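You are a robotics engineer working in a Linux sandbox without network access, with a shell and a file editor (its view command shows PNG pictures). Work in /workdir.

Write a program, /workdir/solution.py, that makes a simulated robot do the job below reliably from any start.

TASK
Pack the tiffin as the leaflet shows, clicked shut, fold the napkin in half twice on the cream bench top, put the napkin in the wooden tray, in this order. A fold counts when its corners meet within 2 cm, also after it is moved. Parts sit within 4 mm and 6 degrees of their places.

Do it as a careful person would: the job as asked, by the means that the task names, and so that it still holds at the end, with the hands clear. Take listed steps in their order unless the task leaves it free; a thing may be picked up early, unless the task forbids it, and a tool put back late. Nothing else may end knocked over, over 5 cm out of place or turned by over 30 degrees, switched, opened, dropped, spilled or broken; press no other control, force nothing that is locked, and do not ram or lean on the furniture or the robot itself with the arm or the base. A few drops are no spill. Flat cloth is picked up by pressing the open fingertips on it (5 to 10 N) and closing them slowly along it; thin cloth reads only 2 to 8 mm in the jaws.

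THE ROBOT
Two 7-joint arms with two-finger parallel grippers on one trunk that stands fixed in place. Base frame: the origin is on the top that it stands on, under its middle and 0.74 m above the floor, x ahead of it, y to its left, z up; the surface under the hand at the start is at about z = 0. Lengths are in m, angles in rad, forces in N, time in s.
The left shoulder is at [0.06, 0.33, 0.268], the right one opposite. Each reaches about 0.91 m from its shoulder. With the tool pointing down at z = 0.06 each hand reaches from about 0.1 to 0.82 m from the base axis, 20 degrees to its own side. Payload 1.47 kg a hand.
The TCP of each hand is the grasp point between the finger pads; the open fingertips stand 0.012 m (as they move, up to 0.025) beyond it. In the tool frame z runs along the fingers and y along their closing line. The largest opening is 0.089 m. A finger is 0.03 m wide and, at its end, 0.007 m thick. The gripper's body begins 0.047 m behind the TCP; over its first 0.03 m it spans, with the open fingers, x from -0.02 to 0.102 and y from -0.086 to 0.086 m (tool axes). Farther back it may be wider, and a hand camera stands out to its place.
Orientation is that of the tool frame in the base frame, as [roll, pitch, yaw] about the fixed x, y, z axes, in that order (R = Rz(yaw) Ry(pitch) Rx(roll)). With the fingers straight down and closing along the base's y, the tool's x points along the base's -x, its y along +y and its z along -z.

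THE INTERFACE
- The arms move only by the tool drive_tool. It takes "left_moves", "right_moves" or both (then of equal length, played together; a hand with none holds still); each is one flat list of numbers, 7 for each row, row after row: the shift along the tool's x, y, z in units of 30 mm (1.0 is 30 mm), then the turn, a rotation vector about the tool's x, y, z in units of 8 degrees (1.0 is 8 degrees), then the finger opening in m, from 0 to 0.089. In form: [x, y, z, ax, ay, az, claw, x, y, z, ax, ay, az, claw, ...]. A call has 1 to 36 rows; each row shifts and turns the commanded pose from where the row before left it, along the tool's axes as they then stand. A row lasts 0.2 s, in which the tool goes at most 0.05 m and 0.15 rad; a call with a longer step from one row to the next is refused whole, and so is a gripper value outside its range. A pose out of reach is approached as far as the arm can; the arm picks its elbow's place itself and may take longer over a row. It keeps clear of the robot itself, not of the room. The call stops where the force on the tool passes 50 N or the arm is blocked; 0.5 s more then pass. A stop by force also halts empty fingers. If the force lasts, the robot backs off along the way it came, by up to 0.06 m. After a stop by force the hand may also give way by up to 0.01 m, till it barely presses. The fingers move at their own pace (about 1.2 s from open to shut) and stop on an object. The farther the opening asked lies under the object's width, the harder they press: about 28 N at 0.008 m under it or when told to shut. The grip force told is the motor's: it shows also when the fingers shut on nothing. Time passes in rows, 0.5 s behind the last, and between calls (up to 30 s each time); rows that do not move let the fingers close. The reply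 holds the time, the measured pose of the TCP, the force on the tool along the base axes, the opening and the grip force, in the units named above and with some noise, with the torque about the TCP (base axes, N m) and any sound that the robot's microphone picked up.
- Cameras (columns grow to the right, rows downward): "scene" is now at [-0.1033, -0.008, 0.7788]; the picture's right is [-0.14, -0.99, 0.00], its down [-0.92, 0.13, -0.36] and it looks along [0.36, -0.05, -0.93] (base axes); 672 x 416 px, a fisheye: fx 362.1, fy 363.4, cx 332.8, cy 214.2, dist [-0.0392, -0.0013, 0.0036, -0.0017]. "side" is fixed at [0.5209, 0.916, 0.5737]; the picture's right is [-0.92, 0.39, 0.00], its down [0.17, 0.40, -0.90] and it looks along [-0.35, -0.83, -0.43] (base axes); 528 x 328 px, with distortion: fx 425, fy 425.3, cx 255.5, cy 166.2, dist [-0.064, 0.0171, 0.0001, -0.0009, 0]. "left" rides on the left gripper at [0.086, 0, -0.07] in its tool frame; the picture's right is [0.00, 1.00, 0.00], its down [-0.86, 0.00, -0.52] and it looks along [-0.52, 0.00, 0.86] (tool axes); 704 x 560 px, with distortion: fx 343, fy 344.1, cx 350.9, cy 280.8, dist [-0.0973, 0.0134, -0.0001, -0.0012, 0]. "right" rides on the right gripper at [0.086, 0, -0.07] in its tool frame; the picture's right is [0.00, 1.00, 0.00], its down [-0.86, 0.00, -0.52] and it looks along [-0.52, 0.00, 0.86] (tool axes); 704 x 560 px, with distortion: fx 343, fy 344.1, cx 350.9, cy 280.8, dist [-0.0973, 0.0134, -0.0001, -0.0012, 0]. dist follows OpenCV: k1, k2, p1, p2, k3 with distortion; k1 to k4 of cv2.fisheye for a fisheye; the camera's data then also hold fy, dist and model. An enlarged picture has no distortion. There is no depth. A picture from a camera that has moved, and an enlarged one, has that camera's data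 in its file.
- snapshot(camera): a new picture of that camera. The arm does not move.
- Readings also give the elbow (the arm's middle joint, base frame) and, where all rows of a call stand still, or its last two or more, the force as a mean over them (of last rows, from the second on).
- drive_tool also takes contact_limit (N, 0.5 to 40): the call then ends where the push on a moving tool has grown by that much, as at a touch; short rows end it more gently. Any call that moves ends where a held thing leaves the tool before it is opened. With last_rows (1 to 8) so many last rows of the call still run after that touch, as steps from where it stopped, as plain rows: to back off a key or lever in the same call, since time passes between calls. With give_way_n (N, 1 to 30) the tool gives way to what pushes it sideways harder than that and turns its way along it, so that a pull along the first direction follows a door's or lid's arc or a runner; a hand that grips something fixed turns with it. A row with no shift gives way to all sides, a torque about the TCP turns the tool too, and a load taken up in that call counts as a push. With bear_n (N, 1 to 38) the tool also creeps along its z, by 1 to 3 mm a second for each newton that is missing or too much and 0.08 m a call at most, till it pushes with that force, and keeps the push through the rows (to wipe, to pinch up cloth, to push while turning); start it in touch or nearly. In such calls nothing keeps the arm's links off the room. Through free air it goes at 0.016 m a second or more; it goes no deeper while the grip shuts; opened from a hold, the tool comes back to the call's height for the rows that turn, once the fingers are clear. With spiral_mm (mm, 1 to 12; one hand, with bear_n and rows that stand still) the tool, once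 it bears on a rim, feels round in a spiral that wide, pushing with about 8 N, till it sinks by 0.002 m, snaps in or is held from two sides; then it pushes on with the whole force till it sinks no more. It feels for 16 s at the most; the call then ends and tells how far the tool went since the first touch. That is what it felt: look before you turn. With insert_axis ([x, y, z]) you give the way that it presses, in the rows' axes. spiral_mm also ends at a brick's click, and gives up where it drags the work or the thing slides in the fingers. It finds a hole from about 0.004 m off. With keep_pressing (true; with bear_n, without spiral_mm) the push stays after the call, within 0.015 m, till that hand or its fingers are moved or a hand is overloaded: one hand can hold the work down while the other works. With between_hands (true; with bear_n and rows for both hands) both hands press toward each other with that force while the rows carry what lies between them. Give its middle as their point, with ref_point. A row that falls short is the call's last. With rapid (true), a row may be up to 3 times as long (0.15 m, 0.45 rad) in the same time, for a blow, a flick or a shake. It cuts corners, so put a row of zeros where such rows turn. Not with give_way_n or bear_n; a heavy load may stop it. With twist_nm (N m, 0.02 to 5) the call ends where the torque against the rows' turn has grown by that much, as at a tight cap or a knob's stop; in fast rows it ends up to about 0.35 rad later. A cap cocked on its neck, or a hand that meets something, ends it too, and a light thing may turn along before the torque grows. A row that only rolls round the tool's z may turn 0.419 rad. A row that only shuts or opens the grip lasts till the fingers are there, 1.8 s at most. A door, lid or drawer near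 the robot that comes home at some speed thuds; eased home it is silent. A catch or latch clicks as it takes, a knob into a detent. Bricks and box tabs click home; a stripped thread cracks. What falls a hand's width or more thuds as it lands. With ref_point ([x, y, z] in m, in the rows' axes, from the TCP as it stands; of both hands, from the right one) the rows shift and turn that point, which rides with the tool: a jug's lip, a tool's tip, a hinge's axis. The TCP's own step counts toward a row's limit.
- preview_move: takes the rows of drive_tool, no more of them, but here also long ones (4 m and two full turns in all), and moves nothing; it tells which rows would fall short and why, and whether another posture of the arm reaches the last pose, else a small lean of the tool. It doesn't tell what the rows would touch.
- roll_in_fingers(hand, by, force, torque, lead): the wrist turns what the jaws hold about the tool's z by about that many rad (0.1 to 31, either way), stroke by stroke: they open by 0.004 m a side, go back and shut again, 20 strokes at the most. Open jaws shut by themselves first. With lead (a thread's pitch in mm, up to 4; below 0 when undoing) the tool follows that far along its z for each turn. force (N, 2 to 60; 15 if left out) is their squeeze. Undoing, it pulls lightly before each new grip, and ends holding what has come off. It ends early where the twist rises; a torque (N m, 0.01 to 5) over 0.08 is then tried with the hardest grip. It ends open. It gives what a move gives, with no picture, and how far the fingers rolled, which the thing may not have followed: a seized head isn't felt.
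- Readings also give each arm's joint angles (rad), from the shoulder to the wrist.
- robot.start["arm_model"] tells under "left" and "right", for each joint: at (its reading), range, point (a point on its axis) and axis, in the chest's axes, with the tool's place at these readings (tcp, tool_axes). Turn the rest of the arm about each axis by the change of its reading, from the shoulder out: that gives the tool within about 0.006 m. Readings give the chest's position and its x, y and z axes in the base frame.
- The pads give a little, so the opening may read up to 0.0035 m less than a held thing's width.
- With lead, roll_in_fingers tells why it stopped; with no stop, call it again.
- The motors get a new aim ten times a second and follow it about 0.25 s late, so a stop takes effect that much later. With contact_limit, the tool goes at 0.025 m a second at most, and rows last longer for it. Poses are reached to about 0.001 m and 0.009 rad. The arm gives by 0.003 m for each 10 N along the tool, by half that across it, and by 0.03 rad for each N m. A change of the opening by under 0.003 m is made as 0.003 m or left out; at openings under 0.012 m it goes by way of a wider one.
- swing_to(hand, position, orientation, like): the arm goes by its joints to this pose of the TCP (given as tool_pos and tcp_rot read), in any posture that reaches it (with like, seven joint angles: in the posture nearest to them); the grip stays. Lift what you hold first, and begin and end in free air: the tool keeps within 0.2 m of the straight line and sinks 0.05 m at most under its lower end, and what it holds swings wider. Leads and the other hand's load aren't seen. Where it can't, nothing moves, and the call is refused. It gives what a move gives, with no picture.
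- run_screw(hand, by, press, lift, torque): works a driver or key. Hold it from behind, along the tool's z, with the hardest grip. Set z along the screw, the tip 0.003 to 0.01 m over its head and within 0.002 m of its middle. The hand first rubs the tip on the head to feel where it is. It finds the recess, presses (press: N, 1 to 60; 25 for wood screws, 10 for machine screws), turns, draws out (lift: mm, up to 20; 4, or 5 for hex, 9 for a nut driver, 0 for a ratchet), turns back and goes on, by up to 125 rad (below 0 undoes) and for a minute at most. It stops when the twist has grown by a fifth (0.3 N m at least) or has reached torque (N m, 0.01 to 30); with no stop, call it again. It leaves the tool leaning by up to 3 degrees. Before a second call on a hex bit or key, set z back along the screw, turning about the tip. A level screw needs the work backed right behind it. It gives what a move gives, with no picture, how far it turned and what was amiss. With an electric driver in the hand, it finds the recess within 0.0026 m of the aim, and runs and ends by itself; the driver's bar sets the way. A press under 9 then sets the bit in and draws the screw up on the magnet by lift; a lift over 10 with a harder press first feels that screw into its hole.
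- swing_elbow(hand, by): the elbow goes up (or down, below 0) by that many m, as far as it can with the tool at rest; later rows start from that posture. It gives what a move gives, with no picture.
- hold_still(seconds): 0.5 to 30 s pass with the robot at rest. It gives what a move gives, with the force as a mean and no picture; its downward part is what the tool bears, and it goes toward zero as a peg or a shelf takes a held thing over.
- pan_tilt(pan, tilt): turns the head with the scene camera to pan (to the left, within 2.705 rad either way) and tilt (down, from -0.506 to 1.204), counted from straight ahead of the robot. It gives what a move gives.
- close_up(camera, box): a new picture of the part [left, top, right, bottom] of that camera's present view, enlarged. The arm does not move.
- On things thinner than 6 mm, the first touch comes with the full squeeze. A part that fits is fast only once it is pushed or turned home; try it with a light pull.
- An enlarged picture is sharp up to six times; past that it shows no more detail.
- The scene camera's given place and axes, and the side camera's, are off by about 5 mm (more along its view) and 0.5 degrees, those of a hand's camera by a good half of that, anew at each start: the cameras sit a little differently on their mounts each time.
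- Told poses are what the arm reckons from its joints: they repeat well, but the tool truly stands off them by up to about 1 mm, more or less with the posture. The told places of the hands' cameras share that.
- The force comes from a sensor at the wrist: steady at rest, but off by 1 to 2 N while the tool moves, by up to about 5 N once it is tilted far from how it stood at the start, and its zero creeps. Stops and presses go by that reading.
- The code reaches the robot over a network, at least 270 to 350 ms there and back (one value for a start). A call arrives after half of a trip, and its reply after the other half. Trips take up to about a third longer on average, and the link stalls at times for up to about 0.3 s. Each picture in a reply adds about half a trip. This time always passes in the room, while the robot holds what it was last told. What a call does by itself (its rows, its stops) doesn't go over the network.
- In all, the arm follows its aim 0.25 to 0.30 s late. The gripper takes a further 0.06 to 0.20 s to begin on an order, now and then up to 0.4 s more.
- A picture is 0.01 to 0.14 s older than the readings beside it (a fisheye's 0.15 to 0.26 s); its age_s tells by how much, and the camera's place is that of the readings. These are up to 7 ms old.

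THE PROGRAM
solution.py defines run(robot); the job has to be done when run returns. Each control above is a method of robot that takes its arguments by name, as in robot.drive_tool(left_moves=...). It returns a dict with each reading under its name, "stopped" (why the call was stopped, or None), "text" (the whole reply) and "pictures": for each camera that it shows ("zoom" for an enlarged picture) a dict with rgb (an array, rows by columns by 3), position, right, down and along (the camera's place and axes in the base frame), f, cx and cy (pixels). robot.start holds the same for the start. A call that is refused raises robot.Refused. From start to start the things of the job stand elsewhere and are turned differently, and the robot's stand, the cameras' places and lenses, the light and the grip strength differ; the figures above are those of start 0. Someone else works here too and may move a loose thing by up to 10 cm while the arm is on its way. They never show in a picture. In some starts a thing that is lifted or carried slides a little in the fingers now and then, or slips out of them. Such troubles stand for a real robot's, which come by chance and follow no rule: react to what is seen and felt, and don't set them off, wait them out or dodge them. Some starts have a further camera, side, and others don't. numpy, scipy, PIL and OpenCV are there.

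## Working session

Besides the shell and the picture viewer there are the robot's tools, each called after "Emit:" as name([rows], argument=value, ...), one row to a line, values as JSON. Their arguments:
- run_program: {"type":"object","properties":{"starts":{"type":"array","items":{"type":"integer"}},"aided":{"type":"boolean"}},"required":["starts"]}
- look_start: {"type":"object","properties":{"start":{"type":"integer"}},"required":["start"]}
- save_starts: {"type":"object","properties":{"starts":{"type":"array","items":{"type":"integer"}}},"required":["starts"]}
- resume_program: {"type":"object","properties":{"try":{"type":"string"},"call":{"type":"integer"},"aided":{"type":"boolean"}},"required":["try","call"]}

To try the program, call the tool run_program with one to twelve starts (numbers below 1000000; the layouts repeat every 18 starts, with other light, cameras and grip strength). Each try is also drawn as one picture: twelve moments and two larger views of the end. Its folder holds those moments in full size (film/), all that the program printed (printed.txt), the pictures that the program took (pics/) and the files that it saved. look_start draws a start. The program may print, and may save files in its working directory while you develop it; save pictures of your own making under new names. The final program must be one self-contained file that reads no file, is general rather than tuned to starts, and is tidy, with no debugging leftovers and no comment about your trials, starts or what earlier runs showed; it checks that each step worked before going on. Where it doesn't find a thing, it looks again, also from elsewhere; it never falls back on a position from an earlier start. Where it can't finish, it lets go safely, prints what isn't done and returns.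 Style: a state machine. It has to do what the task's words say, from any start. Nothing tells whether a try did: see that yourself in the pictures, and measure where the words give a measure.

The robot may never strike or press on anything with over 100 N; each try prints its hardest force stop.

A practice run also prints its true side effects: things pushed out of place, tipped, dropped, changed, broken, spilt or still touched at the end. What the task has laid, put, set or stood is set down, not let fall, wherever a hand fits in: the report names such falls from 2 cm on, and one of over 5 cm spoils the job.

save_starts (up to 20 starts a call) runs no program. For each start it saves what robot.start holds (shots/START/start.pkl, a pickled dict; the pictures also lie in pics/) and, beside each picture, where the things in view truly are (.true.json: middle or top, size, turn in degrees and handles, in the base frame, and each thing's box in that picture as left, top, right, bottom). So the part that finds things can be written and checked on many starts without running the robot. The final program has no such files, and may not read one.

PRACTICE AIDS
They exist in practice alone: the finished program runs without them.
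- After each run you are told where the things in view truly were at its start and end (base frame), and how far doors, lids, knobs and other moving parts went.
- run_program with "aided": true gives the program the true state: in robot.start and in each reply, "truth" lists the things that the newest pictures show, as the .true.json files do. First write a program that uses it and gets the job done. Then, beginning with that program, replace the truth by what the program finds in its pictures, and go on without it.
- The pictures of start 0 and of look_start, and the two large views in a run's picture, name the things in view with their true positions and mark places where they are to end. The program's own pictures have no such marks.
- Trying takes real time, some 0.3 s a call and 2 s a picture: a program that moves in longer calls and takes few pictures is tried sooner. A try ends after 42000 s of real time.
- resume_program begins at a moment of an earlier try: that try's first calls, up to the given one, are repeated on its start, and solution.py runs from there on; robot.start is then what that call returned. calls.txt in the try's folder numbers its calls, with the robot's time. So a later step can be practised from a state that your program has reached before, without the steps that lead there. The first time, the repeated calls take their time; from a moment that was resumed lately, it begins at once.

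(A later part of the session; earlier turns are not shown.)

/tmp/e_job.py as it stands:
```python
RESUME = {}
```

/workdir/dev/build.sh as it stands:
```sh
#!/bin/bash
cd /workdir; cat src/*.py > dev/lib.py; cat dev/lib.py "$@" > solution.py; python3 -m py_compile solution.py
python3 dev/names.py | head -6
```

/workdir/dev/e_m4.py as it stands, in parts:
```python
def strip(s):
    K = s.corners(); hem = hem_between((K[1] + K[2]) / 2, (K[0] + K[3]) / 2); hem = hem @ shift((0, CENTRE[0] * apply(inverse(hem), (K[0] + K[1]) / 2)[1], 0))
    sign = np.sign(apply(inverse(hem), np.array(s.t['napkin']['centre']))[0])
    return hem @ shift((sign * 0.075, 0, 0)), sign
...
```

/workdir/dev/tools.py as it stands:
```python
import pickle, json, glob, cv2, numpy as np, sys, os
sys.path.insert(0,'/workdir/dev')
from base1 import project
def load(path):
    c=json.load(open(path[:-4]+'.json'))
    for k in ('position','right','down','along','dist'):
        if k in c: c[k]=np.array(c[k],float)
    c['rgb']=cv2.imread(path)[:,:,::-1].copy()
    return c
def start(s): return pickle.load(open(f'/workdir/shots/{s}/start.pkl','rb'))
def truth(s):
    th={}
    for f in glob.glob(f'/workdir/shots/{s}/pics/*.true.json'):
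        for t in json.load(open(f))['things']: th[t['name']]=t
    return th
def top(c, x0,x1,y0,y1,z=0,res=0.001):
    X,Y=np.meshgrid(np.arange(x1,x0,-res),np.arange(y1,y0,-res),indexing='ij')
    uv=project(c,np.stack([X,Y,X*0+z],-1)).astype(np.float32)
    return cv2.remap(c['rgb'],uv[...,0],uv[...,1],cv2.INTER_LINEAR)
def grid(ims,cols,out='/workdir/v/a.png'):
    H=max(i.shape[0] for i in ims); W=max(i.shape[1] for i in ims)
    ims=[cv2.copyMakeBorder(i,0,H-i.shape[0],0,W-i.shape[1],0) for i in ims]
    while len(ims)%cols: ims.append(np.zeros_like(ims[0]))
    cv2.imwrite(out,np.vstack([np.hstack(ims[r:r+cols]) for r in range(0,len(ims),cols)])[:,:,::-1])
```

```bash
cd /workdir; grep -h " held " runs/12[67]_start*/log.txt | python3 -c "
import sys,re,numpy as np
for l in sys.stdin:
    v=[float(x) for x in re.findall(r'-?\d+\.\d*',l)]
    if np.hypot(v[0],v[1])>2.6 or abs(v[2])>1.2: print(l.strip())
" | head -40; grep -h " held " runs/12[67]_start*/log.txt | wc -l; grep -c spiral runs/12[67]_start*/log.txt | grep -v ":0"; cat dev/off.py
```

```text
398 held [1.5 2.  2.2] [ 2.1 -1.9  0. ] 0.66
570 held [0.7 1.9 1.4] [ 1.2  1.  -0.4] 0.96
686 held [-2.5 -4.4  3.2] [-0.7 -0.9  0. ] 0.4
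682 held [-0.3 -0.9 -2.1] [-0.5  0.5 -0.1] 0.86
712 held [-0.5 -2.6 -0.3] [-2.   0.5 -0.3] 0.74
324 held [-0.2 -0.6 -1.6] [-0.3  0.4  0. ] 0.86
566 held [ 0.8 -1.2  2.1] [-1.4  0.3  0.4] 0.4
214 held [ 2.7  2.4 -2.2] [ 1.  -1.5  0. ] 0.63
276 held [ 0.1 -0.4 -1.3] [-0.4 -0.2 -0. ] 0.86
522 held [-0.6 -4.6 -0.4] [ 0.5  0.1 -0.3] 0.29
560 held [-0.6  0.8 -1.3] [-0.  -0.2 -0.1] 0.86
598 held [ 2.2  0.3 -1.3] [ 0.1 -1.2 -0.3] 0.85
571 held [-1.1  0.2 -1.4] [-0.5  0.  -0. ] 0.84
615 held [ 0.2 -0.  -1.6] [-0.6 -0.7 -0.8] 0.84
614 held [-1.5  1.4  1.3] [ 1.2  0.3 -0.2] 0.95
253 held [ 4.1  2.4 -0.6] [ 1.8 -0.5 -0. ] 0.72
296 held [-0.3  0.2 -1.7] [-0.1  0.   0. ] 0.77
618 held [-1.2 -1.9 -1.9] [-1.2  0.1 -0.5] 0.83
307
runs/126_start57/log.txt:1
runs/126_start59/log.txt:2
runs/126_start61/log.txt:1
runs/126_start63/log.txt:2
runs/126_start66/log.txt:2
runs/126_start68/log.txt:5
runs/126_start71/log.txt:2
runs/127_start58/log.txt:2
runs/127_start68/log.txt:2
runs/127_start80/log.txt:2
runs/127_start83/log.txt:2
import sys; sys.path.insert(0,'dev')
from lib import *
from tools import load
import glob, json
np.set_printoptions(precision=3,suppress=True,linewidth=200)
mm=lambda x:np.round(np.array(x)*1000).astype(int).tolist()
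own=pose([0.086,0,-0.07],np.array([[0,1,0],[-0.857,0,-0.515],[-0.515,0,0.857]]).T)
def view(path):
    c=load(path); cam=pose(c['position'],np.array([c[k] for k in ('right','down','along')]).T); tool=cam@inverse(own)
    v=View(c,tool,np.zeros(6),np.zeros((0,4)),np.zeros((0,4))); v.white=bench_colour(v); return v
def zooms(run): return sorted(glob.glob(f'runs/{run}/pics/*zoom.png'))
def heap(run):
    z=zooms(run); n=[int(p[-12:-9]) for p in z]
    return z[[i for i in range(8,len(n)) if n[i]-n[i-1]>=12][0]]
def aim_point(v):
    d=v.camera[:3,2]; c=v.picture; r=v.camera[:3,:3]@np.array([(v.rgb.shape[1]/2-c['cx'])/c['f'],(v.rgb.shape[0]/2-c['cy'])/c['f'],1]); return v.eye-r*v.eye[2]/r[2]
def top(v,g):
    return v.flattened(g.grid)[0].astype(np.uint8).copy()
def px(g,p): return tuple(int(x) for x in (np.array(p)[:2]-g.grid[0,0,:2])/0.0015)
```

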